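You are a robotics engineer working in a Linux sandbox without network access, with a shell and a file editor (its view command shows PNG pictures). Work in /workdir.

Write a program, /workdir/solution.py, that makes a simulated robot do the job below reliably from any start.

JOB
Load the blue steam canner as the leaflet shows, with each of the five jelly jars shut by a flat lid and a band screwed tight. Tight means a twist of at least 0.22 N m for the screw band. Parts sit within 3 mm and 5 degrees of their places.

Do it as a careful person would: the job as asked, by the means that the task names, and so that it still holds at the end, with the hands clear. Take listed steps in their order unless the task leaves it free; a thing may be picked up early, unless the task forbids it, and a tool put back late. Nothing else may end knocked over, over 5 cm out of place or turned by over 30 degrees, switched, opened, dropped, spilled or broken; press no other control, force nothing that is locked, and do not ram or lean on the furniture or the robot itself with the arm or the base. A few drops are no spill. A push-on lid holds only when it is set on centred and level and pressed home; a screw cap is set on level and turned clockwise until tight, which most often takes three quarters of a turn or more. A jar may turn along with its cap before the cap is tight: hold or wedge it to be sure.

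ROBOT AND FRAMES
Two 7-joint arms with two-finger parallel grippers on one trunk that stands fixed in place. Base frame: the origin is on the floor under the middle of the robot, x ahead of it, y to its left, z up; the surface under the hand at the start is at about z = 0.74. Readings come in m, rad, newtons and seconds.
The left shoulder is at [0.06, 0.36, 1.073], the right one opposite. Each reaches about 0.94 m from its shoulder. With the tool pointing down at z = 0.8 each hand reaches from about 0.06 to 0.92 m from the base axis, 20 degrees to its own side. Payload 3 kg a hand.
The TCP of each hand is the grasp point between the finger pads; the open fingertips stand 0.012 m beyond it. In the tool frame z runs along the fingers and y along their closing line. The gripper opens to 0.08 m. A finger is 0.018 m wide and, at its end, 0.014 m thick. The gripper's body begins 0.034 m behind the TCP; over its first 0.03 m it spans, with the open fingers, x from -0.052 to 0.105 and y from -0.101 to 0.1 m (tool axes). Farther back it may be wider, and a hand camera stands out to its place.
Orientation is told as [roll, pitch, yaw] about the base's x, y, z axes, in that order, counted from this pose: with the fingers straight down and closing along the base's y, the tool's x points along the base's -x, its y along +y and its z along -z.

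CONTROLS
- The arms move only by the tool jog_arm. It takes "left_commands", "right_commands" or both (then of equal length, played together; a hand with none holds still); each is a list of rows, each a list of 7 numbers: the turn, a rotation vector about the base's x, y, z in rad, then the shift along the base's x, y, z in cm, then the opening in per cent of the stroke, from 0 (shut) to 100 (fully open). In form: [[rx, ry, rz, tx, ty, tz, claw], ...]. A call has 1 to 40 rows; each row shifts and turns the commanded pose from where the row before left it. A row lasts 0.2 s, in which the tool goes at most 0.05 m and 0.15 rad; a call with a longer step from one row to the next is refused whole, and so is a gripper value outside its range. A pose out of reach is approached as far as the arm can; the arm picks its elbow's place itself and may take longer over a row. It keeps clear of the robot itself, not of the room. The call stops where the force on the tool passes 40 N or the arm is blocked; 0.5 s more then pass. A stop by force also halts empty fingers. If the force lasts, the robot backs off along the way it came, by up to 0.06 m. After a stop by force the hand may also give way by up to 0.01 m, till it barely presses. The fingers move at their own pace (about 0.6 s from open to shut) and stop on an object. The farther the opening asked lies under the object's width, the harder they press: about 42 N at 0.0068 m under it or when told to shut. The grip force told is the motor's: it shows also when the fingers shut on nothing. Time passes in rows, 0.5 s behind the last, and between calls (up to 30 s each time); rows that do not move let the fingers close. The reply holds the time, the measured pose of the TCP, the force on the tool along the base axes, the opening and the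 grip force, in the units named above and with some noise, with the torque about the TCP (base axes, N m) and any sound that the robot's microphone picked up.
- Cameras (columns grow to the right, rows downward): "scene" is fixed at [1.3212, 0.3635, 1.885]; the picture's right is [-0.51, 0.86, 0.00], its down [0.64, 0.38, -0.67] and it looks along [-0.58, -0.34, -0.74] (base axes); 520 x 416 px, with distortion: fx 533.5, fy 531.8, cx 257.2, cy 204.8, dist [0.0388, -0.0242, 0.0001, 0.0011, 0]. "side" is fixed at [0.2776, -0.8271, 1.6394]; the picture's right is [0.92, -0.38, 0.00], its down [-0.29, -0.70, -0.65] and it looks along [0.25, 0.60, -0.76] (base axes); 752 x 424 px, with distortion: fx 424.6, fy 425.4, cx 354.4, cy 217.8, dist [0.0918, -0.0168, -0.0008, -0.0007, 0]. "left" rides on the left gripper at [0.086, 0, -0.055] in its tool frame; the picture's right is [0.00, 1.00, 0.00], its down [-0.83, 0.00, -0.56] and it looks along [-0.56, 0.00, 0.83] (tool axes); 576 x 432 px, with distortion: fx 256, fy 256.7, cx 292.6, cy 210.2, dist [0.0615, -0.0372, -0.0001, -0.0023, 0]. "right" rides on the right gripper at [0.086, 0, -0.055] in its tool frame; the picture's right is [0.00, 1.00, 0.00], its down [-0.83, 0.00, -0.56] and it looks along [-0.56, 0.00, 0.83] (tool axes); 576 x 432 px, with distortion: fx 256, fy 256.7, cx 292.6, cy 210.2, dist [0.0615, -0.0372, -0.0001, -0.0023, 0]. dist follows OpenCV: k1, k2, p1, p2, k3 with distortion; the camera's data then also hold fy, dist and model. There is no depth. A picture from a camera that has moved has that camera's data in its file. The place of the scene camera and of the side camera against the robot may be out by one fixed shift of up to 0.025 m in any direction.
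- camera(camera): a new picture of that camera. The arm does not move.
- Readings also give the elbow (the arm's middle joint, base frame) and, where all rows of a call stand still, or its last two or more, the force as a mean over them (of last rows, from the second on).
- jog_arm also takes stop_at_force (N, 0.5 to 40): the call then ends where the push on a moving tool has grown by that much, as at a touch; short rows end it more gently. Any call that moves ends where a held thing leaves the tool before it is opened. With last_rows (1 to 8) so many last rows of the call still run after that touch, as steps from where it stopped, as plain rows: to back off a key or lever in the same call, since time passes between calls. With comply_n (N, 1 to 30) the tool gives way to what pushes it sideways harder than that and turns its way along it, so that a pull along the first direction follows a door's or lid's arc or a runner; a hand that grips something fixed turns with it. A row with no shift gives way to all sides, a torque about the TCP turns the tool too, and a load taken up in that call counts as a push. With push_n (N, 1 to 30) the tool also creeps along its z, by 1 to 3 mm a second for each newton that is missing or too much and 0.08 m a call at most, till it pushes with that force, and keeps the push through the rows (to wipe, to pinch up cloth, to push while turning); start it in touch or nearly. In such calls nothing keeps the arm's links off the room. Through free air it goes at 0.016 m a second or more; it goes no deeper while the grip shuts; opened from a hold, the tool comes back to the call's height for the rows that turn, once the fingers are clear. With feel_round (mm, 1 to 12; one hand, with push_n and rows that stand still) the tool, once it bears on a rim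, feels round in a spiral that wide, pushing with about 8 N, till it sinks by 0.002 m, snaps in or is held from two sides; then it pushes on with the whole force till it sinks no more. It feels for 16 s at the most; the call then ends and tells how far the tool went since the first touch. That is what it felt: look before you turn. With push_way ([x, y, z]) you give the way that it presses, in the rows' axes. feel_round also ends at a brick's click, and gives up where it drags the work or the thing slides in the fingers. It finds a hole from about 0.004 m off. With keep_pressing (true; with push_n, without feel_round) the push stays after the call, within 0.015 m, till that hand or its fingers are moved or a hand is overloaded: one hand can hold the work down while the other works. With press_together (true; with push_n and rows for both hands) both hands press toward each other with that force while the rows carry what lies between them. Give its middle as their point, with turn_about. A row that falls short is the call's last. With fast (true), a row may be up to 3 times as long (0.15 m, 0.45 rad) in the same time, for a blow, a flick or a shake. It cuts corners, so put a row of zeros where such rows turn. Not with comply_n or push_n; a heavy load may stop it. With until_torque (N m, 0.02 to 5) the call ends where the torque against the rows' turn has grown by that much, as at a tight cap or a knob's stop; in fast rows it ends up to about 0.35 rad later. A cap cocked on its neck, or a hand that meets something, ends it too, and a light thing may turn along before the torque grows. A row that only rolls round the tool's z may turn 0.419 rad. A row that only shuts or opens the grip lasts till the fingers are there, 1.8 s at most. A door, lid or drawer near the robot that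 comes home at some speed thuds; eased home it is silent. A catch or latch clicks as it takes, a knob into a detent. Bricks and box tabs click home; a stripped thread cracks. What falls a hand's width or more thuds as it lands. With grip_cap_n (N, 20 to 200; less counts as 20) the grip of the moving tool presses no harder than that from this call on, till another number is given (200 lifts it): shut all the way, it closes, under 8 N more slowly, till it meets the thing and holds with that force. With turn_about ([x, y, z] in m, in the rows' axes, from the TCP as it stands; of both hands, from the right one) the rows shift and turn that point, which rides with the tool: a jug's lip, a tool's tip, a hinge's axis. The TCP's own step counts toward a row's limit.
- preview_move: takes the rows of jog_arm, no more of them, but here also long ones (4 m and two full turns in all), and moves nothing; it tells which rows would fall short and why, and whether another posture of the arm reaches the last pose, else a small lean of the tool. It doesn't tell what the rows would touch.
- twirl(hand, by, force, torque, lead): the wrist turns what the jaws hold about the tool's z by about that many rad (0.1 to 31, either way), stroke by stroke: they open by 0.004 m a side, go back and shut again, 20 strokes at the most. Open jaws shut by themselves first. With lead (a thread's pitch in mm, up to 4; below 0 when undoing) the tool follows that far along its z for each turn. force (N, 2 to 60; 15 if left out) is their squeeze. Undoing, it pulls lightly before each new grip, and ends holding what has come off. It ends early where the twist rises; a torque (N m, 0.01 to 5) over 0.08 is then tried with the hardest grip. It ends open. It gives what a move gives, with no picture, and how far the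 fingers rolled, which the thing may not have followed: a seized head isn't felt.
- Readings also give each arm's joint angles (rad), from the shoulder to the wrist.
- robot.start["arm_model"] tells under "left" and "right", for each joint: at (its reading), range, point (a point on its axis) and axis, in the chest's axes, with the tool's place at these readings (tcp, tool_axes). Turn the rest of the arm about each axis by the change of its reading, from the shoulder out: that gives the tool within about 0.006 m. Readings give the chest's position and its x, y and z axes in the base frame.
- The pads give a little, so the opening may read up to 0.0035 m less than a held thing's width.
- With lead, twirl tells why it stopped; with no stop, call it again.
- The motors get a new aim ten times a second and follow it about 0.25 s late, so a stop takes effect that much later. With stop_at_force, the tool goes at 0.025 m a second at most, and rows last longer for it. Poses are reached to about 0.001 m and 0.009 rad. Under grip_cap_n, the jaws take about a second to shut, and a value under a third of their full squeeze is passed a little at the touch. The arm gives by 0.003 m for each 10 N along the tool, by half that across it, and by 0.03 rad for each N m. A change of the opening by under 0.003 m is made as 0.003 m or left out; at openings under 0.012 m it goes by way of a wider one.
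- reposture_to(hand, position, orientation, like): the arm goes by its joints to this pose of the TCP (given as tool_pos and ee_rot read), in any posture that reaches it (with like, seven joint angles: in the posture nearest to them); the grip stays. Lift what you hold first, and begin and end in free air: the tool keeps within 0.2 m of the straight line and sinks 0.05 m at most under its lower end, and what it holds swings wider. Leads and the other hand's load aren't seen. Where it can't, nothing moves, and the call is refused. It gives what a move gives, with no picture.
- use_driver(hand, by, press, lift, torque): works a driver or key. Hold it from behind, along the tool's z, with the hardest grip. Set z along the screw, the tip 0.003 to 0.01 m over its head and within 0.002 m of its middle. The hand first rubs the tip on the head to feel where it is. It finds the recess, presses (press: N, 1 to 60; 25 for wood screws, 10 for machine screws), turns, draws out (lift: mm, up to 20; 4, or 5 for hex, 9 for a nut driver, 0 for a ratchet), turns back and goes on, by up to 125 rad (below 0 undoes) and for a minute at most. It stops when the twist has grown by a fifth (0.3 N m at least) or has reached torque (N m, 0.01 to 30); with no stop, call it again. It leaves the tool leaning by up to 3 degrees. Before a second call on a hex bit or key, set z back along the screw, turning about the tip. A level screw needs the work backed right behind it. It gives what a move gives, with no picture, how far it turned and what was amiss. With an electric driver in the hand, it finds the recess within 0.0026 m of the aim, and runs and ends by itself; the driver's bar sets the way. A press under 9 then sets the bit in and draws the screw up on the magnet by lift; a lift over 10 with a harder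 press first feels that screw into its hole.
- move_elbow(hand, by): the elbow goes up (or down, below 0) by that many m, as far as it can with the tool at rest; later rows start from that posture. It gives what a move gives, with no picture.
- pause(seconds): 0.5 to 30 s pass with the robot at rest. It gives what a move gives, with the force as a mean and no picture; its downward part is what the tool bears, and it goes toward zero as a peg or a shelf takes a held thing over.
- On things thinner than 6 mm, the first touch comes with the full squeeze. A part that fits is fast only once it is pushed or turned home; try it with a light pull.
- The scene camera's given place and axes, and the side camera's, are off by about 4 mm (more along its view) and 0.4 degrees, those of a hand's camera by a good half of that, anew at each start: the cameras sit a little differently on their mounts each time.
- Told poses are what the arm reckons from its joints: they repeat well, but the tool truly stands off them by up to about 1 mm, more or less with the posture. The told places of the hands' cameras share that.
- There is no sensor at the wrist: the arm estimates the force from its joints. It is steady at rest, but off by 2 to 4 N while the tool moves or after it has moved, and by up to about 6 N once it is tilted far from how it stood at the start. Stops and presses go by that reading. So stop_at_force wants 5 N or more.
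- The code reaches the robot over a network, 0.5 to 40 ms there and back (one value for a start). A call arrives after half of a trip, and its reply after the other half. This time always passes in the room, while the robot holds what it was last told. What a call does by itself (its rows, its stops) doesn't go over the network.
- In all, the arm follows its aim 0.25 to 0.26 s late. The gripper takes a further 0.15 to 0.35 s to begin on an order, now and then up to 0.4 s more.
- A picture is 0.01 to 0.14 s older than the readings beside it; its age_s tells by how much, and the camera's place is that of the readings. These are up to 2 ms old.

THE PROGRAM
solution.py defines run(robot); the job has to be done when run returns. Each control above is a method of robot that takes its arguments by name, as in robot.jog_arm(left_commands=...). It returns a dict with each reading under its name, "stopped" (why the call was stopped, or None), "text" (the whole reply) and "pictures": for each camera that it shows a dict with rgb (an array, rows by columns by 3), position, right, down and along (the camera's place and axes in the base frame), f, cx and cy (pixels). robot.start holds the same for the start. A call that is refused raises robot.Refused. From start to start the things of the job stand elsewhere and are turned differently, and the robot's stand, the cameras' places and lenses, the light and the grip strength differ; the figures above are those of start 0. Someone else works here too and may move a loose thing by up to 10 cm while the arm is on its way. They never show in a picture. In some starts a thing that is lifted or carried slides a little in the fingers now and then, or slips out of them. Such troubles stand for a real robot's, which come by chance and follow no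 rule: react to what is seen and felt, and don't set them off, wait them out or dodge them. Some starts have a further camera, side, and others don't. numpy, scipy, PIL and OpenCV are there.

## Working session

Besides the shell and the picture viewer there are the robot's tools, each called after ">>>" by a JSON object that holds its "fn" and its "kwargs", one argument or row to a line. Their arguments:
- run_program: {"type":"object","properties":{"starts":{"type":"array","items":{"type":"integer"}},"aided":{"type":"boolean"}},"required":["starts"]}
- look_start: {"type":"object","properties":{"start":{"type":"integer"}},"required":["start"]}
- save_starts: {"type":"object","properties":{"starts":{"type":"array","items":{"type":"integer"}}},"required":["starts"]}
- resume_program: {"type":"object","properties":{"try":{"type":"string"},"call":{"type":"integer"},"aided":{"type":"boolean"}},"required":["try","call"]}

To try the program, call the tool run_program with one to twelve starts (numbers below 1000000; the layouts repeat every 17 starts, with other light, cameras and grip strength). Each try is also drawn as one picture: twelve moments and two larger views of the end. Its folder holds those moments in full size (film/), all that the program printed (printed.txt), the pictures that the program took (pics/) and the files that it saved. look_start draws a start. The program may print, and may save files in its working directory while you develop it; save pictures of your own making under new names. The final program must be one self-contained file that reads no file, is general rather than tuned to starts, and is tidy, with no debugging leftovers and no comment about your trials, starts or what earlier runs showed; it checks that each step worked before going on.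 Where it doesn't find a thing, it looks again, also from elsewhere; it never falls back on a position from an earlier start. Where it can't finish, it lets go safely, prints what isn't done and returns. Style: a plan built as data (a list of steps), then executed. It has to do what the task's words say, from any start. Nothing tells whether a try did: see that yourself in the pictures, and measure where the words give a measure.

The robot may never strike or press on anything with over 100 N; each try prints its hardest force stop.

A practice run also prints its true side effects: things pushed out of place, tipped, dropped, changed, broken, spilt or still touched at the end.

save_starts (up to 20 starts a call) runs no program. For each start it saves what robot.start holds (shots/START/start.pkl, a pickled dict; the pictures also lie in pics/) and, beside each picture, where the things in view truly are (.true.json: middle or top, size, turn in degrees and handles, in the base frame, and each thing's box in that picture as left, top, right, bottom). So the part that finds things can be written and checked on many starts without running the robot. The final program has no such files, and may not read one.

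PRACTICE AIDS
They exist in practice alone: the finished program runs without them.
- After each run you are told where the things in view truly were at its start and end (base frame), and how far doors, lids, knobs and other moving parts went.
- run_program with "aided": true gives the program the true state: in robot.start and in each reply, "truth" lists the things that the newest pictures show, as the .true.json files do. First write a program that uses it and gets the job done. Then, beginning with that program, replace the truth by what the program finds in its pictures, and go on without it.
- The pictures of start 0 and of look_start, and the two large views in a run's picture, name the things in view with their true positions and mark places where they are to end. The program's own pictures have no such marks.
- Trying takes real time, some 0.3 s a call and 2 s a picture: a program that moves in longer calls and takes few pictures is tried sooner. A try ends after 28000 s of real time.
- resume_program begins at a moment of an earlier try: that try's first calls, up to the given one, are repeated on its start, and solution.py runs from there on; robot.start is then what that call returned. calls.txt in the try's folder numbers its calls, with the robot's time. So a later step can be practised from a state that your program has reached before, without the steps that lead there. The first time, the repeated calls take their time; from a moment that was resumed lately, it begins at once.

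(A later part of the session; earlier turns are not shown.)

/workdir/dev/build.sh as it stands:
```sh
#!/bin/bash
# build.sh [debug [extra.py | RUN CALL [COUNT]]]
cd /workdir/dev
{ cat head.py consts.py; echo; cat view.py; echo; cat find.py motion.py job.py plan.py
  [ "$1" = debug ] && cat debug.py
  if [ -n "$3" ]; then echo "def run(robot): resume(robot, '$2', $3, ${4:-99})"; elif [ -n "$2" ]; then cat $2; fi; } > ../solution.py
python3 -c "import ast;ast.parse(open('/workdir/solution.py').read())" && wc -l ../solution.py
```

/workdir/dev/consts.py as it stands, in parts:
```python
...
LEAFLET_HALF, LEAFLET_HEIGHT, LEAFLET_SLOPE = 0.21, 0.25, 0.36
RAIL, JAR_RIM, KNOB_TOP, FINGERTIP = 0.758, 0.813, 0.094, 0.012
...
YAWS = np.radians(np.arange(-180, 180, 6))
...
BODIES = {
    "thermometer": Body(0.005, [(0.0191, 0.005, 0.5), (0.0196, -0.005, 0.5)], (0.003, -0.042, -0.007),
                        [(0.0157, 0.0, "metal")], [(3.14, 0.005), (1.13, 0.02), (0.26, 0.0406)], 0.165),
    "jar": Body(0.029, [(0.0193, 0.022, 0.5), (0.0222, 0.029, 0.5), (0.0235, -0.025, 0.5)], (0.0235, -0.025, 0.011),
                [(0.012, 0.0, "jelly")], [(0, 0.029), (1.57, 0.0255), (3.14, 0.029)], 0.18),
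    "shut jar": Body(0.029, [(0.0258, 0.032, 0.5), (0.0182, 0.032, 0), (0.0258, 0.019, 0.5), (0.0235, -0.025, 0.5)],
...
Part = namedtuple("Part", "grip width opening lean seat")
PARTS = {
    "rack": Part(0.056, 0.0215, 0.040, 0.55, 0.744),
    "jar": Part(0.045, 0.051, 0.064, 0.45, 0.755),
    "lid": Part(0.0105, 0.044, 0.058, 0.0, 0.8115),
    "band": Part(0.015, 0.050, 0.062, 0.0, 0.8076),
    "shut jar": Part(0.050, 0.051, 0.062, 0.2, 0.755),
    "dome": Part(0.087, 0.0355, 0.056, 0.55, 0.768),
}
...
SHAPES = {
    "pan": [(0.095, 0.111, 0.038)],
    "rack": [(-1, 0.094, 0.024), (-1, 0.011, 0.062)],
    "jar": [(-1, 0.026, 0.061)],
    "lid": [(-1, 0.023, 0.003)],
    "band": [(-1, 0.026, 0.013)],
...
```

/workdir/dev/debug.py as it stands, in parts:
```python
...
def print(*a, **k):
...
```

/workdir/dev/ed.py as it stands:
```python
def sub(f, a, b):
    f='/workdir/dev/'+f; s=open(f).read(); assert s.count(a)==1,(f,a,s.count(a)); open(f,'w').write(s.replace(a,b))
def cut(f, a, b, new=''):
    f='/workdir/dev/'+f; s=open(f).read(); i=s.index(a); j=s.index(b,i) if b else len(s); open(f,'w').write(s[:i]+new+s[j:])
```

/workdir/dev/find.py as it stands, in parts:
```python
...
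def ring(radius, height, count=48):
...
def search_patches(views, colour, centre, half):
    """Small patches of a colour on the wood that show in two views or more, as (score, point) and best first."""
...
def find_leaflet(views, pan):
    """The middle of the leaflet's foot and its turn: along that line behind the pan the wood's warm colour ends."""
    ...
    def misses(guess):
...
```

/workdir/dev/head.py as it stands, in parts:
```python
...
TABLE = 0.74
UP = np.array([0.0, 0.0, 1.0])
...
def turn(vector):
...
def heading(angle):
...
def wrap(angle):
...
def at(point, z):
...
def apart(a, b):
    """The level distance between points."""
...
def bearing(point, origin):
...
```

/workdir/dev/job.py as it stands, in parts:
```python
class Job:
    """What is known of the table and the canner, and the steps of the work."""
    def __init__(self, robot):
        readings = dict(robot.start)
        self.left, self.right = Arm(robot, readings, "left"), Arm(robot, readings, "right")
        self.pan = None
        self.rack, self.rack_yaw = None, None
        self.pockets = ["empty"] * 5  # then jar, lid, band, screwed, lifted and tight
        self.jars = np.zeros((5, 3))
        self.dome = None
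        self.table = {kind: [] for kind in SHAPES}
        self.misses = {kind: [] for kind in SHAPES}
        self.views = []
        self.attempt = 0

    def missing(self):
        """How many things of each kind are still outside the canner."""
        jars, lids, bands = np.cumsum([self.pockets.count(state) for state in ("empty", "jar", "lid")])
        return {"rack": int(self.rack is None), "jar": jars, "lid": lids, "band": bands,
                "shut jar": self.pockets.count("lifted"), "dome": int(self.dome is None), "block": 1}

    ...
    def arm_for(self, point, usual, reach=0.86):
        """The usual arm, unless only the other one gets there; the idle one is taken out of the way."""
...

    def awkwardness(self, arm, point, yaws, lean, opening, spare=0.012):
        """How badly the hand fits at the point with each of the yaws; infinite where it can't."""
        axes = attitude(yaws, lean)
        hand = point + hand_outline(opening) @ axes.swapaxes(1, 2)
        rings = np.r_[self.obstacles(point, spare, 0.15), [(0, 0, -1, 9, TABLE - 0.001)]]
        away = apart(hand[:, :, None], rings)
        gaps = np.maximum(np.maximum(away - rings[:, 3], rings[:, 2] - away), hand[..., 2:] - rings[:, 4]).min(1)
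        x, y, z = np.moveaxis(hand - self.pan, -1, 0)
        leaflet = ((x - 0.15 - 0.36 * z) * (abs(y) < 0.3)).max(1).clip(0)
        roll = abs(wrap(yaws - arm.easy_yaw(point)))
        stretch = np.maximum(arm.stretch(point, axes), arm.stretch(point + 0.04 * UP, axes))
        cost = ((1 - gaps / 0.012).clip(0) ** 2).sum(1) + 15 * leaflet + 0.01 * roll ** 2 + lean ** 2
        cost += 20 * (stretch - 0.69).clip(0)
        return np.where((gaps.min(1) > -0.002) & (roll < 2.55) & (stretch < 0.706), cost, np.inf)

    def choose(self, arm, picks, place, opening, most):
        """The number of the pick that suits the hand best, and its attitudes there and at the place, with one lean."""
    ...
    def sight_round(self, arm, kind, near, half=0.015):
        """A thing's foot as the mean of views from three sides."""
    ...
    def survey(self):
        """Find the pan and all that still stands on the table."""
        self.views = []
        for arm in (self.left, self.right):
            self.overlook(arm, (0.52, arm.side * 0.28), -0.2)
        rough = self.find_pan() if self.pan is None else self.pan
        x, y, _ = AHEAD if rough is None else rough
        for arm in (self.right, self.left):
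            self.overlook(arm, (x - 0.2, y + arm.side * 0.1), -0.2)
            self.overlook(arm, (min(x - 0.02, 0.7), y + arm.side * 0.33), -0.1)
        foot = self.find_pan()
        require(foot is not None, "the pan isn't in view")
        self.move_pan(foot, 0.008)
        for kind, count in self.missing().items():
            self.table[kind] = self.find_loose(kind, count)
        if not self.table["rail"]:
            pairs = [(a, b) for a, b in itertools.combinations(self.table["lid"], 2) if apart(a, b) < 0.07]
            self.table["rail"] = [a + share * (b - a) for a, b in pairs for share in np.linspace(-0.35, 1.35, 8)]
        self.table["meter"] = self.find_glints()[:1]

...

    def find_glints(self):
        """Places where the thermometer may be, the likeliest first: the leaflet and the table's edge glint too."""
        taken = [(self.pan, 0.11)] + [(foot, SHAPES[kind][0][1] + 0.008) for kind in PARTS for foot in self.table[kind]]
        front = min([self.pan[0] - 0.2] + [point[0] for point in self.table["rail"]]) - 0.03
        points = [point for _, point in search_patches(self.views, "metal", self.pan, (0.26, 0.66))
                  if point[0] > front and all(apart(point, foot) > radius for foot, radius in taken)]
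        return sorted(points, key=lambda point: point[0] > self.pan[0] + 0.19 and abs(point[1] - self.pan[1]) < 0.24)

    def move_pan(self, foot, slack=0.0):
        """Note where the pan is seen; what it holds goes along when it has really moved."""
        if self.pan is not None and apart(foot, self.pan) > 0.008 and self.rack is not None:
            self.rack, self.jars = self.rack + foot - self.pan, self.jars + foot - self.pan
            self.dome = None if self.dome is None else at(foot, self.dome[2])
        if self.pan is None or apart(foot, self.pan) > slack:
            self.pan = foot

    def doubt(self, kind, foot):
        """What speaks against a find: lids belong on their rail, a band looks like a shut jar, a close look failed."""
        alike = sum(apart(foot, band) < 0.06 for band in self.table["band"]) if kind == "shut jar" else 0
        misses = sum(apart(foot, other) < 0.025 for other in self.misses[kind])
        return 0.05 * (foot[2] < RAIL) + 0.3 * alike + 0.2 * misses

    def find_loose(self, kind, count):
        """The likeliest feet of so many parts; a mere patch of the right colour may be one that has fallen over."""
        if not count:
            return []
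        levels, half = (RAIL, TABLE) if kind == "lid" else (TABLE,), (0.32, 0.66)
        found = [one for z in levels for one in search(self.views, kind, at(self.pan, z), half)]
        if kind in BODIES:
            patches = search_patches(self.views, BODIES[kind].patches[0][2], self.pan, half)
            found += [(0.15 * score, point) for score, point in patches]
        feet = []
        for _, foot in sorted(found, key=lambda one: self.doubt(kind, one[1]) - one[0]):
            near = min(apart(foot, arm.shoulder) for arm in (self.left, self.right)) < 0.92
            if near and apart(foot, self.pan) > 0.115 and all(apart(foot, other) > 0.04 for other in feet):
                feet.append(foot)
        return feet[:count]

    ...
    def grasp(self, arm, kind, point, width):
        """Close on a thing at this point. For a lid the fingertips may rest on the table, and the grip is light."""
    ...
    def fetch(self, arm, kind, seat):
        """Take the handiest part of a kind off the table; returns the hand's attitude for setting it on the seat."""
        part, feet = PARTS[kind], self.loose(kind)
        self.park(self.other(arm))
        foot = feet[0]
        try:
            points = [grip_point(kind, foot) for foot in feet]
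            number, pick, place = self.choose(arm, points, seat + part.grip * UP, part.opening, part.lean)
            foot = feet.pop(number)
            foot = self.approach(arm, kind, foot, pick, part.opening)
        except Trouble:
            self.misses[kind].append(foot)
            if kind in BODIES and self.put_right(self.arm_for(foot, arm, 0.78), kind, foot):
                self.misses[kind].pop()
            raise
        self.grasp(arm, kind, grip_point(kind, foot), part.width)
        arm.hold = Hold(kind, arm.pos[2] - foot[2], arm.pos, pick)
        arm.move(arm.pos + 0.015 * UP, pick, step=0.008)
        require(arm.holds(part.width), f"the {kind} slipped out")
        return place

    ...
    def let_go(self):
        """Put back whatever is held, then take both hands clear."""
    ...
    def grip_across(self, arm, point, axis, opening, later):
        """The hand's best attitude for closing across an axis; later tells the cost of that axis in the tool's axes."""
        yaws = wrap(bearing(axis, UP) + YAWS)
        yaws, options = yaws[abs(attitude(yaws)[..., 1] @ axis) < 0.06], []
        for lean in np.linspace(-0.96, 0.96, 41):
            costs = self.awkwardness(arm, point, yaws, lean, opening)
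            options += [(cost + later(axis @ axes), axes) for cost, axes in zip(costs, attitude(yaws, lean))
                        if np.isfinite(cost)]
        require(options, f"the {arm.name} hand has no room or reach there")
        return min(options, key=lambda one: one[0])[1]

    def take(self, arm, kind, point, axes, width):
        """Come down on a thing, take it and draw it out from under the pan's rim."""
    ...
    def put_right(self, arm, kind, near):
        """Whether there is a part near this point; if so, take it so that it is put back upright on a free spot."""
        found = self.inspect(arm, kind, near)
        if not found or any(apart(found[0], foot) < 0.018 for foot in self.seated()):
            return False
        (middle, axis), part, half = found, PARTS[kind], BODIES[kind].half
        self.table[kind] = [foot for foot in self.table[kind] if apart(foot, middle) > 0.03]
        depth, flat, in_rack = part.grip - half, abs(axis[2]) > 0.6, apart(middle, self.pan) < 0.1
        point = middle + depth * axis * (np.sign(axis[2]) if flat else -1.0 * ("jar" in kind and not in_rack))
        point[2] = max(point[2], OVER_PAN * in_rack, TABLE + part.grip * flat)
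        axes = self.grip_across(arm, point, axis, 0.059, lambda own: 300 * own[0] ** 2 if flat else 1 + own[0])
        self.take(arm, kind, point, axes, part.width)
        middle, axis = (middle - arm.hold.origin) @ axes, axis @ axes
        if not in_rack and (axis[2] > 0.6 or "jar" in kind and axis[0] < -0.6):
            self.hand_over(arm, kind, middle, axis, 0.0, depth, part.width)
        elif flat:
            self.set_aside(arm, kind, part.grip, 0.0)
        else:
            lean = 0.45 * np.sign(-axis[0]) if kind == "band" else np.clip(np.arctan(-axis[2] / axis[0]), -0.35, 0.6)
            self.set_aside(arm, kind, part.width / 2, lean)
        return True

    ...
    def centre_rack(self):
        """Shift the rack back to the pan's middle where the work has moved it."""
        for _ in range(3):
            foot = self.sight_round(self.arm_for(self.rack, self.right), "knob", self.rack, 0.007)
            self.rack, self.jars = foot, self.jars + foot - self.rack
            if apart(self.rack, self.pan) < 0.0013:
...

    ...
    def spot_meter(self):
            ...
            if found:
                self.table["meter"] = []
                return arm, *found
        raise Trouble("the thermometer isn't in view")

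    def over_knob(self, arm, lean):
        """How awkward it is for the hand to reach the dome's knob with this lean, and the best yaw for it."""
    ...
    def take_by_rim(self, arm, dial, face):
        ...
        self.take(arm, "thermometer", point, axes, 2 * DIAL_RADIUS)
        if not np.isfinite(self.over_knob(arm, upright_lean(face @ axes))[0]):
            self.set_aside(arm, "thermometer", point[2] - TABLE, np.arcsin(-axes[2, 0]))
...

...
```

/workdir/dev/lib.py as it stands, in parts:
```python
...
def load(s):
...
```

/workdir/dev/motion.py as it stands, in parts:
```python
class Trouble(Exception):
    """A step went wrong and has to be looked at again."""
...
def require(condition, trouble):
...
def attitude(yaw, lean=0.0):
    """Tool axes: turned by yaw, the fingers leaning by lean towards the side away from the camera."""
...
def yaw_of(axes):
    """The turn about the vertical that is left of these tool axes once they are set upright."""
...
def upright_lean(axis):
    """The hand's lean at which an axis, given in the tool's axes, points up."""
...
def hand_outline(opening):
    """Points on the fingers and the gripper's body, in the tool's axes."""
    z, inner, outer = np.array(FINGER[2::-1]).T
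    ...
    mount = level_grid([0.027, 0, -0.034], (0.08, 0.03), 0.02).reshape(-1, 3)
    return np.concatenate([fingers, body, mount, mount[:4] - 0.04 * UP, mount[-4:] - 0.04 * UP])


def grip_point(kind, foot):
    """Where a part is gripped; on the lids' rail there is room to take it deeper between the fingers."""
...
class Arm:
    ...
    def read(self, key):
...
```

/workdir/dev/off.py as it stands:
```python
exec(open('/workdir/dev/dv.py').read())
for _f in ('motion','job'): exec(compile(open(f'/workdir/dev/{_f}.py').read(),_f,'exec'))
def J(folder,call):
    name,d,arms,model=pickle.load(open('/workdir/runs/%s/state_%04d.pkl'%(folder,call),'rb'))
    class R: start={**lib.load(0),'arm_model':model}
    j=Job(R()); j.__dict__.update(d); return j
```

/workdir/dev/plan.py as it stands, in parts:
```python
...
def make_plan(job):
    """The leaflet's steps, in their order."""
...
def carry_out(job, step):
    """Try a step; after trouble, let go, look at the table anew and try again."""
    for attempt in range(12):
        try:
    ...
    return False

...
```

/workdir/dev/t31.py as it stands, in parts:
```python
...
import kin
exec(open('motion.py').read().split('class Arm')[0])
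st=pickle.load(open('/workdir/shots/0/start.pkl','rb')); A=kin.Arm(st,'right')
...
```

```bash
cd /workdir/dev; python3 - <<'E'
from ed import *
sub('job.py','''        self.pan = None
        self.rack, self.rack_yaw = None, None
''','''        self.pan, self.leaflet = None, None
        self.rack, self.rack_yaw = None, None
''')
sub('job.py','''    def awkwardness(''','''    def off_leaflet(self, points):
        """How far points are clear of the leaflet and what it hides."""
        foot, yaw = self.leaflet
        back, side, z = np.moveaxis((points - foot) @ turn(yaw * UP), -1, 0)
        return np.max([LEAFLET_SLOPE * z - back, abs(side) - LEAFLET_HALF, z - LEAFLET_HEIGHT], 0)

    def awkwardness(''')
sub('job.py','''        x, y, z = np.moveaxis(hand - self.pan, -1, 0)
        leaflet = ((x - 0.15 - 0.36 * z) * (abs(y) < 0.3)).max(1).clip(0)
''','''        leaflet = self.off_leaflet(hand).min(1)
        gaps = np.c_[gaps, leaflet]
''')
sub('job.py','''.sum(1) + 15 * leaflet + 0.01 * roll ** 2 + lean ** 2
        cost += 20 * (stretch - 0.69).clip(0)
''','''.sum(1) + 0.01 * roll ** 2 + lean ** 2
        cost += 20 * (stretch - 0.69).clip(0) + 15 * (0.045 - leaflet).clip(0)
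''')
sub('motion.py','''    """Points on the fingers and the gripper's body, in the tool's axes."""''','''    """Points on the fingers, the gripper's body and the wrist, in the tool's axes."""''')
sub('motion.py','''    return np.concatenate([fingers, body, mount, mount[:4] - 0.04 * UP, mount[-4:] - 0.04 * UP])''',
'''    return np.concatenate([fingers, body, mount, mount[:4] - 0.04 * UP, mount[-4:] - 0.04 * UP, ring(0.05, -0.2, 8)])''')
sub('job.py','''        self.move_pan(foot, 0.008)
        for kind, count''','''        self.move_pan(foot, 0.008)
        self.leaflet = self.leaflet or find_leaflet(self.views, self.pan)
        for kind, count''')
cut('job.py','    def find_glints(self):','    def move_pan(','''    def find_glints(self):
        """Places where the thermometer may be, the likeliest first: the table's edge glints too."""
        taken = [(self.pan, 0.11)] + [(foot, SHAPES[kind][0][1] + 0.008) for kind in PARTS for foot in self.table[kind]]
        front = min([self.pan[0] - 0.2] + [point[0] for point in self.table["rail"]]) - 0.03
        return [point for point in self.ranked("meter", search_patches(self.views, "metal", self.pan, (0.28, 0.66)))
                if point[0] > front and all(apart(point, foot) > radius for foot, radius in taken)]

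''')
cut('job.py','    def doubt(self','    def find_loose(','''    def ranked(self, kind, found):
        """The places of some finds, given as (score, place), the likeliest first; the leaflet's pictures don't count.

        Lids belong on their rail, a band looks like a shut jar, the dome mirrors things and a close look may have failed.
        """

        def trust(score, foot):
            alike = self.table["band"] if kind == "shut jar" else []
            doubts = sum(apart(foot, other) < 0.03 for other in self.misses[kind])
            doubts += 2 * any(apart(foot, other) < 0.06 for other in alike)
            doubts += kind != "dome" and any(apart(foot, other) < 0.1 for other in self.table["dome"])
            return score * 0.45 ** doubts + 0.05 * (foot[2] >= RAIL)

        return [foot for _, foot in sorted(found, key=lambda one: -trust(*one)) if self.off_leaflet(foot) > 0.008]

''')
sub('job.py','''        for _, foot in sorted(found, key=lambda one: self.doubt(kind, one[1]) - one[0]):
''','''        for foot in self.ranked(kind, found):
''')
sub('job.py','''        return {"rack": int(self.rack is None), "jar": jars, "lid": lids, "band": bands,
                "shut jar": self.pockets.count("lifted"), "dome": int(self.dome is None), "block": 1}''',
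'''        return {"dome": int(self.dome is None), "rack": int(self.rack is None), "jar": jars, "lid": lids, "band": bands,
                "shut jar": self.pockets.count("lifted"), "block": 1}''')
sub('job.py','''        except Trouble:
            self.misses[kind].append(foot)
            if kind in BODIES and self.put_right(self.arm_for(foot, arm, 0.78), kind, foot):
                self.misses[kind].pop()
            raise
        self.grasp(arm, kind, grip_point(kind, foot), part.width)
''','''        except Trouble:
            self.misses[kind].append(foot)
            if kind in BODIES:
                self.put_right(self.arm_for(foot, arm, 0.78), kind, foot)
            raise
        self.misses[kind].append(foot)  # until it is in the hand
        self.grasp(arm, kind, grip_point(kind, foot), part.width)
        self.misses[kind].pop()
''')
sub('job.py','''        self.take(arm, kind, point, axes, part.width)
        middle, axis = (middle - arm.hold.origin)''','''        self.take(arm, kind, point, axes, part.width)
        self.misses[kind] = [foot for foot in self.misses[kind] if apart(foot, near) > 0.03]
        middle, axis = (middle - arm.hold.origin)''')
sub('job.py','''        """The hand's best attitude for closing across an axis; later tells the cost of that axis in the tool's axes."""
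        yaws = wrap(bearing(axis, UP) + YAWS)
        yaws, options = yaws[abs(attitude(yaws)[..., 1] @ axis) < 0.06], []
        for lean in np.linspace(-0.96, 0.96, 41):
            costs = self.awkwardness(arm, point, yaws, lean, opening)
            options += [(cost + later(axis @ axes), axes) for cost, axes in zip(costs, attitude(yaws, lean))
                        if np.isfinite(cost)]
        require(options, f"the {arm.name} hand has no room or reach there")
        return min(options, key=lambda one: one[0])[1]
''','''        """The hand's best attitude for closing across an axis, as squarely as there is room for.

        later tells the cost of that axis in the tool's axes.
        """
        yaws = wrap(bearing(axis, UP) + YAWS)
        for skew in (0.06, 0.2, 0.4, 0.7):
            some, options = yaws[abs(attitude(yaws)[..., 1] @ axis) < skew], []
            for lean in np.linspace(-0.96, 0.96, 41):
                costs = self.awkwardness(arm, point, some, lean, opening)
                options += [(cost + later(axis @ axes), axes) for cost, axes in zip(costs, attitude(some, lean))
                            if np.isfinite(cost)]
            if options:
                return min(options, key=lambda one: one[0])[1]
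        raise Trouble(f"the {arm.name} hand has no room or reach there")
''')
sub('job.py','''        if not np.isfinite(self.over_knob(arm, upright_lean(face @ axes))[0]):''','''        if abs(face @ axes[:, 1]) > 0.06 or not np.isfinite(self.over_knob(arm, upright_lean(face @ axes))[0]):''')
sub('job.py','''                self.table["meter"] = []
                return arm, *found
''','''                self.table["meter"] = []
                return arm, *found
            self.misses["meter"].append(point)
''')
sub('job.py','''        """Shift the rack back to the pan's middle where the work has moved it."""
''','''        """Shift the rack back to the pan's middle where the work has moved either of them."""
        feet = [self.sight_round(self.arm_for(self.pan, arm), "pan", self.pan) for arm in (self.left, self.right)]
        self.move_pan(np.mean(feet, 0), 0.0012)
''')
sub('consts.py','"rack": Part(0.056, 0.0215, 0.040, 0.55, 0.744)','"rack": Part(0.056, 0.0215, 0.040, 0.98, 0.744)')
sub('consts.py','"dome": Part(0.087, 0.0355, 0.056, 0.55, 0.768)','"dome": Part(0.087, 0.0355, 0.056, 0.98, 0.768)')
sub('plan.py','range(12)','range(16)')
E
cat > t53.py <<'E'
exec(open('off.py').read())
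class R: start=lib.load(12)
j=Job(R()); j.pan=np.array([.76,-.14,.74]); j.leaflet=(j.pan+(.225,.033,0),np.radians(6))
for kind,arm,b in (('rack',j.right,-.275),('dome',j.left,.1),('dome',j.left,-.1),('jar',j.left,0.)):
  for d in np.arange(.83,.93,.01):
    f=at(arm.shoulder+d*heading(b),TABLE); j.table[kind]=[f]; p=PARTS[kind]
    try: n,a,c=j.choose(arm,[f+p.grip*UP],at(j.pan,p.seat+p.grip)+(kind=='jar')*np.array([-.04,.045,0]),p.opening,p.lean); print(kind,round(d,2),[(round(yaw_of(x),2),round(np.arcsin(-(turn(-yaw_of(x)*UP)@x)[2,0]),2)) for x in (a,c)],end=' | ')
    except Trouble as e: print(kind,round(d,2),'no'); break
  j.table[kind]=[]
E
python3 t53.py | sed 's/np.float64//g'
```

```text
rack 0.83 [((0.1), (0.35)), ((1.05), (0.35))] | rack 0.84 [((-0.21), (0.35)), ((1.05), (0.35))] | rack 0.85 [((2.72), (-0.49)), ((1.57), (-0.49))] | rack 0.86 [((2.83), (-0.49)), ((1.57), (-0.49))] | rack 0.87 [((2.83), (-0.56)), ((1.68), (-0.56))] | rack 0.88 [((2.83), (-0.63)), ((1.68), (-0.63))] | rack 0.89 no
dome 0.83 [((-0.73), (0.49)), ((-0.73), (0.49))] | dome 0.84 [((-0.52), (0.49)), ((-0.73), (0.49))] | dome 0.85 [((-0.31), (0.49)), ((-0.73), (0.49))] | dome 0.86 [((0.1), (0.49)), ((-0.73), (0.49))] | dome 0.87 [((0.1), (0.56)), ((-1.05), (0.56))] | dome 0.88 [((0.1), (0.56)), ((-1.05), (0.56))] | dome 0.89 [((0.1), (0.7)), ((-1.26), (0.7))] | dome 0.9 no
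dome 0.83 [((-0.84), (0.49)), ((-0.73), (0.49))] | dome 0.84 [((-0.73), (0.49)), ((-0.73), (0.49))] | dome 0.85 [((-0.52), (0.49)), ((-0.73), (0.49))] | dome 0.86 [((-0.1), (0.49)), ((-0.73), (0.49))] | dome 0.87 [((-0.1), (0.56)), ((-1.05), (0.56))] | dome 0.88 [((-0.1), (0.56)), ((-1.05), (0.56))] | dome 0.89 [((-0.1), (0.7)), ((-1.26), (0.7))] | dome 0.9 no
jar 0.83 [((0.0), (0.3)), ((-0.84), (0.3))] | jar 0.84 [((0.0), (0.37)), ((-0.94), (0.37))] | jar 0.85 [((0.0), (0.45)), ((-0.94), (0.45))] | jar 0.86 [((0.0), (0.45)), ((-0.94), (0.45))] | jar 0.87 no
```

```bash
cd /workdir; for d in runs/05[12]_start* runs/06[239]_start*; do h=$(head -1 $d/printed.txt | cut -c1-110); [ "$h" != "The canner is loaded." ] && echo "$(basename $d) $h"; done
```

```text
051_start205 jar 1 into the rack: the jar isn't where it was
051_start211 jar 3 into the rack: the jar slipped out
051_start212 jar 4 into the rack: the left arm was stopped in row 4 (left hand): the held thing left the tool; the commande
051_start214 dome on the pan: the pan isn't where it was
051_start215 jar 1 into the rack: the jar slipped out
051_start218 jar 3 into the rack: the jar isn't where it was
051_start219 band 5 on its jar: the hand met something on its way to the band
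052_start306 band 3 tight: the right arm was stopped in row 4 (right hand): the held thing left the tool; the commanded pos
052_start308 thermometer into the dome: the thermometer lay too closely hemmed in and is moved
052_start309 jar 3 into the rack: the jar doesn't go into its place
052_start310 lid 2 on its jar: the lid isn't where it was
052_start312 band 4 tight: the right arm was stopped in row 3 (right hand): the held thing left the tool; the commanded pos
052_start314 jar 5 into the rack: the jar isn't where it was
052_start319 jar 1 into the rack: the jar isn't where it was
052_start321 jar 5 into the rack: the left arm was stopped in row 4 (left hand): the held thing left the tool; the commande
052_start322 band 2 tight: the right arm was stopped in row 6 (right hand): the held thing left the tool; the commanded pos
062_start404 thermometer into the dome: the thermometer lay too closely hemmed in and is moved
062_start405 jar 2 into the rack: the left arm was stopped in row 4 (left hand): the held thing left the tool; the commande
062_start406 jar 4 into the rack: the jar isn't where it was
062_start409 jar 1 into the rack: the left arm was stopped in row 9 (left hand): the held thing left the tool; the commande
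062_start410 thermometer into the dome: the thermometer lay too closely hemmed in and is moved
062_start411 rack into the pan: the rack isn't where it was
063_start412 jar 3 into the rack: the left arm was stopped in row 9 (left hand): the held thing left the tool; the commande
063_start414 jar 1 into the rack: the jar isn't where it was
063_start418 jar 1 into the rack: the jar isn't where it was
063_start419 thermometer into the dome: the right arm was stopped in row 6 (right hand): the held thing left the tool; the 
063_start420 jar 4 into the rack: the jar slipped out
063_start421 jar 3 into the rack: the left arm was stopped in row 4 (left hand): the held thing left the tool; the commande
063_start422 rack into the pan: the right arm was stopped in row 4 (right hand): the held thing left the tool; the commande
063_start423 jar 4 into the rack: the jar doesn't go into its place
069_start500 band 3 on its jar: the right arm was stopped in row 8 (right hand): the held thing left the tool; the commande
069_start501 jar 2 into the rack: the left arm was stopped in row 4 (left hand): the held thing left the tool; the commande
069_start502 band 2 tight: the right arm was stopped in row 3 (right hand): the held thing left the tool; the commanded pos
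069_start503 lid 4 on its jar: the right arm was stopped in row 7 (right hand): the held thing left the tool; the commanded
069_start505 rack into the pan: the rack isn't where it was
069_start506 thermometer into the dome: the right hand has no room or reach there
069_start508 rack into the pan: the rack isn't where it was
069_start511 band 5 tight: the right arm was stopped in row 5 (right hand): the held thing left the tool; the commanded pos
```

```bash
cd /workdir; dev/build.sh && awk 'length>120{print FILENAME": "FNR": "length}' solution.py; dev/build.sh debug
```

```text
1546 ../solution.py
solution.py: 864: 122
1664 ../solution.py
```

>>> {"fn": "run_program", "kwargs": {
  "starts": [505,506,503]
}}

```text
start 505: the program ran to its end; ended at 1596 s after 922 calls; force stops 0; side effects: none; picture: runs/070_start505/film.png
truly, at the start (base frame, m): canner pan middle [0.76, -0.14, 0.759], turned -90.0 degrees; jar rack middle [0.871, -0.561, 0.771], turned 162.0 degrees; small jelly jar middle [0.557, 0.311, 0.769], turned 179.0 degrees; flat sealing lid middle [0.543, -0.207, 0.76], turned -89.0 degrees; small jelly jar middle [0.573, 0.181, 0.769], turned -62.0 degrees; flat sealing lid middle [0.544, -0.27, 0.76], turned -89.0 degrees; small jelly jar middle [0.685, 0.014, 0.769], turned -88.0 degrees; flat sealing lid middle [0.546, -0.333, 0.76], turned -89.0 degrees; small jelly jar middle [0.564, -0.054, 0.769], turned -78.0 degrees; flat sealing lid middle [0.547, -0.396, 0.76], turned -89.0 degrees; small jelly jar middle [0.814, 0.013, 0.769], turned -176.0 degrees; flat sealing lid middle [0.548, -0.459, 0.76], turned -89.0 degrees; glass canner dome middle [0.814, 0.219, 0.787], turned -162.0 degrees; dial thermometer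 middle [0.742, -0.395, 0.763], turned 43.0 degrees; screw band middle [0.631, -0.289, 0.746], turned -95.0 degrees; screw band middle [0.645, -0.36, 0.746], turned -90.0 degrees
truly, at the end (base frame, m): canner pan middle [0.76, -0.14, 0.759], turned -90.0 degrees; jar rack middle [0.761, -0.14, 0.775], turned 0.0 degrees; small jelly jar middle [0.819, -0.157, 0.784], turned 14.0 degrees; flat sealing lid middle [0.795, -0.092, 0.813], turned -141.0 degrees; small jelly jar middle [0.705, -0.159, 0.784], turned -101.0 degrees; flat sealing lid middle [0.705, -0.159, 0.813], turned 123.0 degrees; small jelly jar middle [0.795, -0.092, 0.784], turned 146.0 degrees; flat sealing lid middle [0.726, -0.091, 0.813], turned -131.0 degrees; small jelly jar middle [0.762, -0.199, 0.784], turned 67.0 degrees; flat sealing lid middle [0.762, -0.198, 0.813], turned 158.0 degrees; small jelly jar middle [0.726, -0.091, 0.784], turned 105.0 degrees; flat sealing lid middle [0.819, -0.157, 0.813], turned 148.0 degrees; glass canner dome middle [0.762, -0.14, 0.815], turned -149.0 degrees; dial thermometer middle [0.762, -0.14, 0.849], turned 161.0 degrees; screw band middle [0.795, -0.092, 0.81], turned -98.0 degrees; screw band middle [0.762, -0.199, 0.81], turned -67.0 degrees
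The canner is loaded.

start 506: the program ran to its end; ended at 1641 s after 929 calls; force stops 0; side effects: none; picture: runs/070_start506/film.png
truly, at the start (base frame, m): canner pan middle [0.591, -0.089, 0.759], turned -90.0 degrees; jar rack middle [0.699, -0.524, 0.771], turned 89.0 degrees; small jelly jar middle [0.422, 0.346, 0.769], turned 20.0 degrees; flat sealing lid middle [0.397, -0.224, 0.76], turned -86.0 degrees; small jelly jar middle [0.43, 0.237, 0.769], turned -150.0 degrees; flat sealing lid middle [0.402, -0.286, 0.76], turned -86.0 degrees; small jelly jar middle [0.402, 0.152, 0.769], turned -85.0 degrees; flat sealing lid middle [0.407, -0.349, 0.76], turned -86.0 degrees; small jelly jar middle [0.407, -0.073, 0.769], turned -86.0 degrees; flat sealing lid middle [0.411, -0.412, 0.76], turned -86.0 degrees; small jelly jar middle [0.631, 0.117, 0.769], turned -1.0 degrees; flat sealing lid middle [0.416, -0.475, 0.76], turned -86.0 degrees; glass canner dome middle [0.634, 0.315, 0.787], turned 161.0 degrees; dial thermometer middle [0.767, -0.163, 0.752], turned 3.0 degrees; screw band middle [0.495, -0.23, 0.746], turned -90.0 degrees; screw band middle [0.577, -0.346, 0.746], turned -120.0 degrees
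truly, at the end (base frame, m): canner pan middle [0.592, -0.089, 0.759], turned -90.0 degrees; jar rack middle [0.592, -0.089, 0.775], turned 130.0 degrees; small jelly jar middle [0.643, -0.121, 0.784], turned -41.0 degrees; flat sealing lid middle [0.638, -0.051, 0.813], turned 141.0 degrees; small jelly jar middle [0.532, -0.094, 0.784], turned -153.0 degrees; flat sealing lid middle [0.57, -0.033, 0.813], turned 167.0 degrees; small jelly jar middle [0.637, -0.051, 0.784], turned -162.0 degrees; flat sealing lid middle [0.578, -0.146, 0.813], turned 154.0 degrees; small jelly jar middle [0.578, -0.147, 0.784], turned -107.0 degrees; flat sealing lid middle [0.532, -0.094, 0.813], turned 168.0 degrees; small jelly jar middle [0.57, -0.034, 0.784], turned -138.0 degrees; flat sealing lid middle [0.644, -0.121, 0.813], turned 159.0 degrees; glass canner dome middle [0.592, -0.091, 0.815], turned 125.0 degrees; dial thermometer middle [0.592, -0.09, 0.849], turned 61.0 degrees; screw band middle [0.578, -0.147, 0.81], turned -64.0 degrees; screw band middle [0.643, -0.121, 0.81], turned -138.0 degrees
thermometer into the dome: the thermometer lay too closely hemmed in and is moved
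The canner is loaded.

start 503: the program ran to its end; ended at 1810 s after 1008 calls; force stops 0; side effects: none; picture: runs/070_start503/film.png
truly, at the start (base frame, m): canner pan middle [0.613, -0.033, 0.759], turned -88.0 degrees; jar rack middle [0.72, -0.455, 0.771], turned -76.0 degrees; small jelly jar middle [0.461, 0.397, 0.769], turned -19.0 degrees; flat sealing lid middle [0.408, -0.162, 0.76], turned -93.0 degrees; small jelly jar middle [0.457, 0.314, 0.769], turned 116.0 degrees; flat sealing lid middle [0.405, -0.225, 0.76], turned -93.0 degrees; small jelly jar middle [0.468, 0.217, 0.769], turned -97.0 degrees; flat sealing lid middle [0.401, -0.288, 0.76], turned -93.0 degrees; small jelly jar middle [0.44, 0.023, 0.769], turned 175.0 degrees; flat sealing lid middle [0.398, -0.351, 0.76], turned -93.0 degrees; small jelly jar middle [0.631, 0.136, 0.769], turned -73.0 degrees; flat sealing lid middle [0.394, -0.413, 0.76], turned -93.0 degrees; glass canner dome middle [0.648, 0.322, 0.787], turned -106.0 degrees; dial thermometer middle [0.727, -0.341, 0.763], turned 88.0 degrees; screw band middle [0.497, -0.192, 0.746], turned -91.0 degrees; screw band middle [0.495, -0.26, 0.746], turned -90.0 degrees
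truly, at the end (base frame, m): canner pan middle [0.613, -0.033, 0.759], turned -88.0 degrees; jar rack middle [0.614, -0.032, 0.775], turned -35.0 degrees; small jelly jar middle [0.65, -0.08, 0.784], turned -105.0 degrees; flat sealing lid middle [0.671, -0.014, 0.813], turned -115.0 degrees; small jelly jar middle [0.613, 0.027, 0.784], turned -1.0 degrees; flat sealing lid middle [0.556, -0.014, 0.813], turned -30.0 degrees; small jelly jar middle [0.672, -0.013, 0.784], turned -98.0 degrees; flat sealing lid middle [0.579, -0.082, 0.813], turned -64.0 degrees; small jelly jar middle [0.579, -0.082, 0.784], turned 107.0 degrees; flat sealing lid middle [0.65, -0.08, 0.813], turned -131.0 degrees; small jelly jar middle [0.556, -0.014, 0.784], turned -45.0 degrees; flat sealing lid middle [0.613, 0.028, 0.813], turned 180.0 degrees; glass canner dome middle [0.611, -0.033, 0.815], turned -137.0 degrees; dial thermometer middle [0.611, -0.032, 0.849], turned -113.0 degrees; screw band middle [0.65, -0.08, 0.81], turned -126.0 degrees; screw band middle [0.613, 0.027, 0.81], turned -152.0 degrees
band 3 on its jar: the right arm was stopped in row 9 (right hand): the held thing left the tool; the commanded pose is now the measured one
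band 4 on its jar: the band isn't where it was
The canner is loaded.
```

```bash
cd /workdir; grep -n -B1 -A22 "STEP.*rack into" runs/070_start505/log.txt | cut -c1-200; grep -A40 "STEP.*thermo" runs/070_start506/log.txt | cut -c1-220;  grep -h "sight_round" runs/070_start50*/log.txt | cut -c1-150
```

```text
15-  55.3    cpu 3.2
16:  55.3 STEP #22 rack into the pan
17-  62.6 #24 locate pan [ 0.7596 -0.1387] moved [-2.4  3.3] fit 0.45 
18-  67.6 #26 locate pan [ 0.76   -0.1387] moved [-2.   3.3] fit 0.40 
19-  72.7 #28 locate pan [ 0.7599 -0.1391] moved [-2.1  2.9] fit 0.41 
20-  72.7 #28 sight_round [right pan [ 0.762 -0.142  0.74 ]] -> [ 0.7598 -0.1388  0.74  ] 
21-  72.7 #28 choose [right [[ 0.8708 -0.5597  0.796 ]] [ 0.7598 -0.1388  0.8   ] 0.0400 0.9800] -> [0 A(-0.21,0.35) A(1.05,0.35)] 
22-  77.9 #30 locate rack [ 0.8712 -0.5592] moved [0.4 0.5] fit 0.54 
23-  79.4 #32 locate rack [ 0.8712 -0.5589] moved [-0.1  0.4] fit 0.31 
24-  86.0 #37 grasp [right rack [ 0.8712 -0.5589  0.796 ] 0.0215] ->  at [ 0.8713 -0.5584  0.7958] w 0.0216 
25-  91.8 #40 slide rack 0.0 
26- 101.8    #44 right jog_arm {'stop_at_force': 6} [ 0.76   -0.1385  0.8003] yaw 1.05 F [ 1.  -0.7 -4.3] T [0.05 0.06 0.11] w 0.0216 stopped in row 29 (right hand): the force on the tool changed by a
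27- 101.8 #44 lower rack -> [ 0.7598 -0.1388  0.744 ] at [ 0.76   -0.1385  0.8003] left 0.5 
28- 105.6 #48 locate rack [ 0.7602 -0.1376] moved [0.4 1.3] fit 0.42 
29- 105.6    cpu 0.8
30- 105.6 STEP #48 check the left camera
31- 112.0    #50 right reposture [ 0.42 -0.42  1.05] [-0.1 -0.6 -0.1  2.7 -0.1  1.  -0.1] 
32- 128.1 #56 locate rack [ 0.7608 -0.141 ] moved [ 0.6 -3.4] fit 0.42 
33- 128.1 #56 locate rack [ 0.7593 -0.1401] moved [-0.9 -2.5] fit 0.44 
34- 128.1 #56 locate rack [ 0.7605 -0.1385] moved [ 0.3 -0.9] fit 0.60 
35- 128.1 #56 calibrate_camera [left] ->  [ 1.5 -0.4  1. ] [0.06 0.01 0.02] yaw 216.6 
36- 128.1    cpu 2.9
37- 128.1 STEP #56 jar 1 into the rack
38- 128.1 #56 serve [left empty 0.8350] -> 4 
1376.1 STEP #813 thermometer into the dome
1401.0 #827 find_loose [dome 0] -> [] 
1401.0 #827 find_loose [rack 0] -> [] 
1401.0 #827 find_loose [jar 0] -> [] 
1401.0 #827 find_loose [lid 0] -> [] 
1401.0 #827 find_loose [band 0] -> [] 
1401.0 #827 find_loose [shut jar 0] -> [] 
1401.0 #827 find_loose [block 1] -> [[ 0.6715 -0.2667  0.74  ]] 
1426.5 #836 find_body thermometer 0.23 [ 0.7663 -0.1635  0.7529] tilt 64.2 
1426.5 #836 grip_across [right [ 0.7813 -0.1562  0.761 ] [0.8086 0.395  0.436 ] 0.0560 _] -> A(0.45,0.34) 
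1439.8 #841 grasp [right thermometer [ 0.7804 -0.1567  0.7638] 0.0392] ->  at [ 0.7807 -0.1568  0.7633] w 0.0384 
1441.3 #842 set_aside [right thermometer 0.0238 0.3360] ->  [[0.4115 0.06   0.7638] A(-3.12,0.34)]
1441.3 PRINT #842 thermometer into the dome: the thermometer lay too closely hemmed in and is moved 
1457.2    #846 right jog_arm {'stop_at_force': 7} [0.4117 0.0605 0.7639] yaw -3.12 F [ 1.6  0.2 -0.7] T [-0.05  0.09 -0.06] w 0.0384 stopped in row 29 (right hand): the force on the tool changed by as much as was asked; 
1489.7 #863 find_loose [dome 0] -> [] 
1489.7 #863 find_loose [rack 0] -> [] 
1489.7 #863 find_loose [jar 0] -> [] 
1489.7 #863 find_loose [lid 0] -> [] 
1489.7 #863 find_loose [band 0] -> [] 
1489.7 #863 find_loose [shut jar 0] -> [] 
1489.7 #863 find_loose [block 1] -> [[ 0.6715 -0.2667  0.74  ]] 
1494.2 #865 locate dial NONE near [ 0.5915 -0.0913  0.768 ] 
1498.0 #867 locate dial NONE near [ 0.5915 -0.0913  0.768 ] 
1501.8 #869 locate dial NONE near [ 0.5915 -0.0913  0.768 ] 
1516.4    #873 left reposture [0.42 0.42 1.05] [-0.1 -0.5 -0.1  2.7 -0.1  1.  -0.1] 
1534.1 #884 find_loose [dome 0] -> [] 
1534.1 #884 find_loose [rack 0] -> [] 
1534.1 #884 find_loose [jar 0] -> [] 
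1534.1 #884 find_loose [lid 0] -> [] 
1534.1 #884 find_loose [band 0] -> [] 
1534.1 #884 find_loose [shut jar 0] -> [] 
1534.1 #884 find_loose [block 1] -> [[ 0.6715 -0.2667  0.74  ]] 
1556.5 #893 find_body thermometer 0.25 [0.4282 0.0594 0.7529] tilt 64.2 
1556.5 #893 grip_across [right [0.4115 0.0593 0.761 ] [-0.9004 -0.0069  0.4349] 0.0560 _] -> A(-3.13,-0.53) 
1572.0 #898 grasp [right thermometer [0.41   0.0593 0.7636] 0.0392] ->  at [0.4093 0.0599 0.7633] w 0.0384 
1585.4    #901 right reposture [ 0.56 -0.26  1.  ] [-0.   0.2 -0.2  2.2  1.3  1.5 -2.5] 
1591.8    #903 left reposture [0.56 0.26 1.  ] [-0.1  0.2 -0.1  2.2  1.3  1.5 -2.5] 
1600.7 #909 gauge [-0.     0.     0.003] [-0.5587 -0.     -0.8293] -> [-0.0004  0.0003  0.0034] [-0.5573  0.0117 -0.8302] [0.4212 0.0128 0.9861] tilt 40.6 
1608.7    #911 left reposture [0.42 0.42 1.05] [-0.1 -0.6 -0.1  2.7 -0.1  1.  -0.1] 
1617.2    #914 right reposture [ 0.42 -0.42  1.05] [-0.1 -0.6 -0.1  2.7 -0.1  1.  -0.1] 
1622.0 #917 locate dome [ 0.5926 -0.0914] moved [ 1.1 -0.1] fit 0.40 
  70.2 #28 sight_round [right pan [ 0.606 -0.032  0.74 ]] -> [ 0.6125 -0.0341  0.74  ] 
1491.6 #857 sight_round [left pan [ 0.6125 -0.0341  0.74  ]] -> [ 0.6129 -0.0319  0.74  ] 
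1518.3 #865 sight_round [right pan [ 0.6125 -0.0341  0.74  ]] -> [ 0.612  -0.0331  0.74  ] 
1536.5 #871 sight_round [right knob [ 0.6127 -0.0317  0.744 ] 0.0070] -> [ 0.6136 -0.0336  0.744 ] 
1574.4 #891 sight_round [right knob [ 0.6124 -0.0325  0.744 ] 0.0070] -> [ 0.6127 -0.0348  0.744 ] 
1611.7 #911 sight_round [right knob [ 0.6124 -0.0325  0.744 ] 0.0070] -> [ 0.6124 -0.0335  0.744 ] 
1632.2 #919 sight_round [left pan [ 0.6124 -0.0325  0.74  ]] -> [ 0.6129 -0.0315  0.74  ] 
  72.7 #28 sight_round [right pan [ 0.762 -0.142  0.74 ]] -> [ 0.7598 -0.1388  0.74  ] 
1344.1 #810 sight_round [left pan [ 0.7598 -0.1388  0.74  ]] -> [ 0.7604 -0.1403  0.74  ] 
1370.5 #818 sight_round [right pan [ 0.7598 -0.1388  0.74  ]] -> [ 0.7584 -0.1382  0.74  ] 
1388.7 #824 sight_round [right knob [ 0.7598 -0.1388  0.744 ] 0.0070] -> [ 0.7604 -0.1386  0.744 ] 
1411.1 #832 sight_round [left pan [ 0.7598 -0.1388  0.74  ]] -> [ 0.7602 -0.1407  0.74  ] 
  70.4 #28 sight_round [right pan [ 0.592 -0.092  0.74 ]] -> [ 0.5915 -0.0907  0.74  ] 
1243.5 #751 sight_round [left pan [ 0.5915 -0.0907  0.74  ]] -> [ 0.5914 -0.0894  0.74  ] 
1270.0 #759 sight_round [right pan [ 0.5915 -0.0907  0.74  ]] -> [ 0.5919 -0.0904  0.74  ] 
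1287.9 #765 sight_round [right knob [ 0.5922 -0.0898  0.744 ] 0.0070] -> [ 0.5943 -0.0916  0.744 ] 
1325.0 #785 sight_round [right knob [ 0.5915 -0.0907  0.744 ] 0.0070] -> [ 0.5924 -0.0905  0.744 ] 
1345.2 #793 sight_round [left pan [ 0.5915 -0.0907  0.74  ]] -> [ 0.5918 -0.0896  0.74  ] 
```

```bash
cd /workdir/dev; python3 - <<'E'
from ed import *
sub('job.py','''        feet = [self.sight_round(self.arm_for(self.pan, arm), "pan", self.pan) for arm in (self.left, self.right)]
        self.move_pan(np.mean(feet, 0), 0.0012)
        for _ in range(3):
            foot = self.sight_round(self.arm_for(self.rack, self.right), "knob", self.rack, 0.007)
''','''        arm = self.arm_for(self.rack, self.right)
        self.move_pan(self.sight_round(arm, "pan", self.pan), 0.0015)
        for _ in range(3):
            foot = self.sight_round(arm, "knob", self.rack, 0.007)
''')
sub('job.py','''        Lids belong on their rail, a band looks like a shut jar, the dome mirrors things and a close look may have failed.
''','''        Lids belong on their rail, a band looks like a shut jar, the dome gleams and a close look may have failed.
''')
E
cat > xfresh.py <<'E'
def fresh(robot, folder):
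    model = pickle.load(open("/workdir/runs/%s/state_0000.pkl" % folder, "rb"))[3]
    class R:
        start = {**robot.start, "arm_model": model}
        def __getattr__(self, k): return getattr(robot, k)
    return Job(R())
E
cat xfresh.py > x16.py; cat >> x16.py <<'E'
def run(robot):
    job = fresh(robot, "070_start505"); job.let_go(); plan = make_plan(job)
    ok = all(carry_out(job, s) for s in plan[:3]); job.let_go(); print("resumed:", ok)
E
cd ..; dev/build.sh debug x16.py; python3 dev/pl.py 069_start505 60 130 | fold -w 220; sed -n 28,42p runs/069_start505/calls.txt
```

```text
1673 ../solution.py
#24 62.7s 032_right [0.84, -0.14, 0.99] | #26 67.8s 035_right [0.72, -0.22, 0.99] | #28 72.8s 038_right [0.71, -0.07, 0.99] | #30 77.7s 040_right [0.77, -0.54, 0.92] | #32 79.2s 043_right [0.77, -0.54, 0.85] | #34 85.2s 
046_right [0.83, -0.62, 0.9] | #36 92.5s 049_right [0.82, -0.47, 0.9] | #42 103.0s 056_left [0.45, 0.32, 1.13] | #45 108.3s 060_right [0.45, -0.24, 1.13] | #47 110.6s 062_right [0.49, -0.2, 1.13] | #49 113.8s 064_right [
0.62, -0.43, 1.12] | #52 120.9s 068_left [0.49, 0.0, 1.13] | #54 124.1s 071_left [0.62, 0.23, 1.12] | 115 115
28 72.8 s camera
29 77.7 s jog_arm
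30 77.7 s camera
31 79.1 s jog_arm
32 79.2 s camera
33 85.2 s jog_arm
34 85.2 s camera
35 92.5 s jog_arm
36 92.5 s camera
37 93.7 s jog_arm
38 94.9 s jog_arm
39 96.0 s jog_arm
40 100.4 s jog_arm
41 102.9 s jog_arm
42 103.0 s camera
```

>>> {"fn": "resume_program", "kwargs": {
  "try": "069_start505",
  "call": 40,
  "aided": true
}}

```text
start 505: the program ran to its end; ended at 219 s after 55 calls; force stops 0; side effects: none; picture: runs/071_start505/film.png
truly, at the start (base frame, m): canner pan middle [0.76, -0.14, 0.759], turned -90.0 degrees; jar rack middle [0.871, -0.561, 0.771], turned 162.0 degrees; small jelly jar middle [0.557, 0.311, 0.769], turned 179.0 degrees; flat sealing lid middle [0.543, -0.207, 0.76], turned -89.0 degrees; small jelly jar middle [0.573, 0.181, 0.769], turned -62.0 degrees; flat sealing lid middle [0.544, -0.27, 0.76], turned -89.0 degrees; small jelly jar middle [0.685, 0.014, 0.769], turned -88.0 degrees; flat sealing lid middle [0.546, -0.333, 0.76], turned -89.0 degrees; small jelly jar middle [0.564, -0.054, 0.769], turned -78.0 degrees; flat sealing lid middle [0.547, -0.396, 0.76], turned -89.0 degrees; small jelly jar middle [0.814, 0.013, 0.769], turned -176.0 degrees; flat sealing lid middle [0.548, -0.459, 0.76], turned -89.0 degrees; glass canner dome middle [0.814, 0.219, 0.787], turned -162.0 degrees; dial thermometer middle [0.742, -0.395, 0.763], turned 43.0 degrees; screw band middle [0.631, -0.289, 0.746], turned -95.0 degrees; screw band middle [0.645, -0.36, 0.746], turned -90.0 degrees
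truly, at the end (base frame, m): canner pan middle [0.76, -0.14, 0.759], turned -90.0 degrees; jar rack middle [0.76, -0.14, 0.775], turned 98.0 degrees; small jelly jar middle [0.557, 0.311, 0.769], turned 179.0 degrees; flat sealing lid middle [0.543, -0.207, 0.76], turned -89.0 degrees; small jelly jar middle [0.573, 0.181, 0.769], turned -62.0 degrees; flat sealing lid middle [0.544, -0.27, 0.76], turned -89.0 degrees; small jelly jar middle [0.685, 0.014, 0.769], turned -88.0 degrees; flat sealing lid middle [0.546, -0.333, 0.76], turned -89.0 degrees; small jelly jar middle [0.564, -0.054, 0.769], turned -78.0 degrees; flat sealing lid middle [0.547, -0.396, 0.76], turned -89.0 degrees; small jelly jar middle [0.814, 0.013, 0.769], turned -176.0 degrees; flat sealing lid middle [0.548, -0.459, 0.76], turned -89.0 degrees; glass canner dome middle [0.814, 0.219, 0.787], turned -162.0 degrees; dial thermometer middle [0.742, -0.395, 0.763], turned 43.0 degrees; screw band middle [0.631, -0.289, 0.746], turned -95.0 degrees; screw band middle [0.645, -0.36, 0.746], turned -90.0 degrees
resumed: True
```

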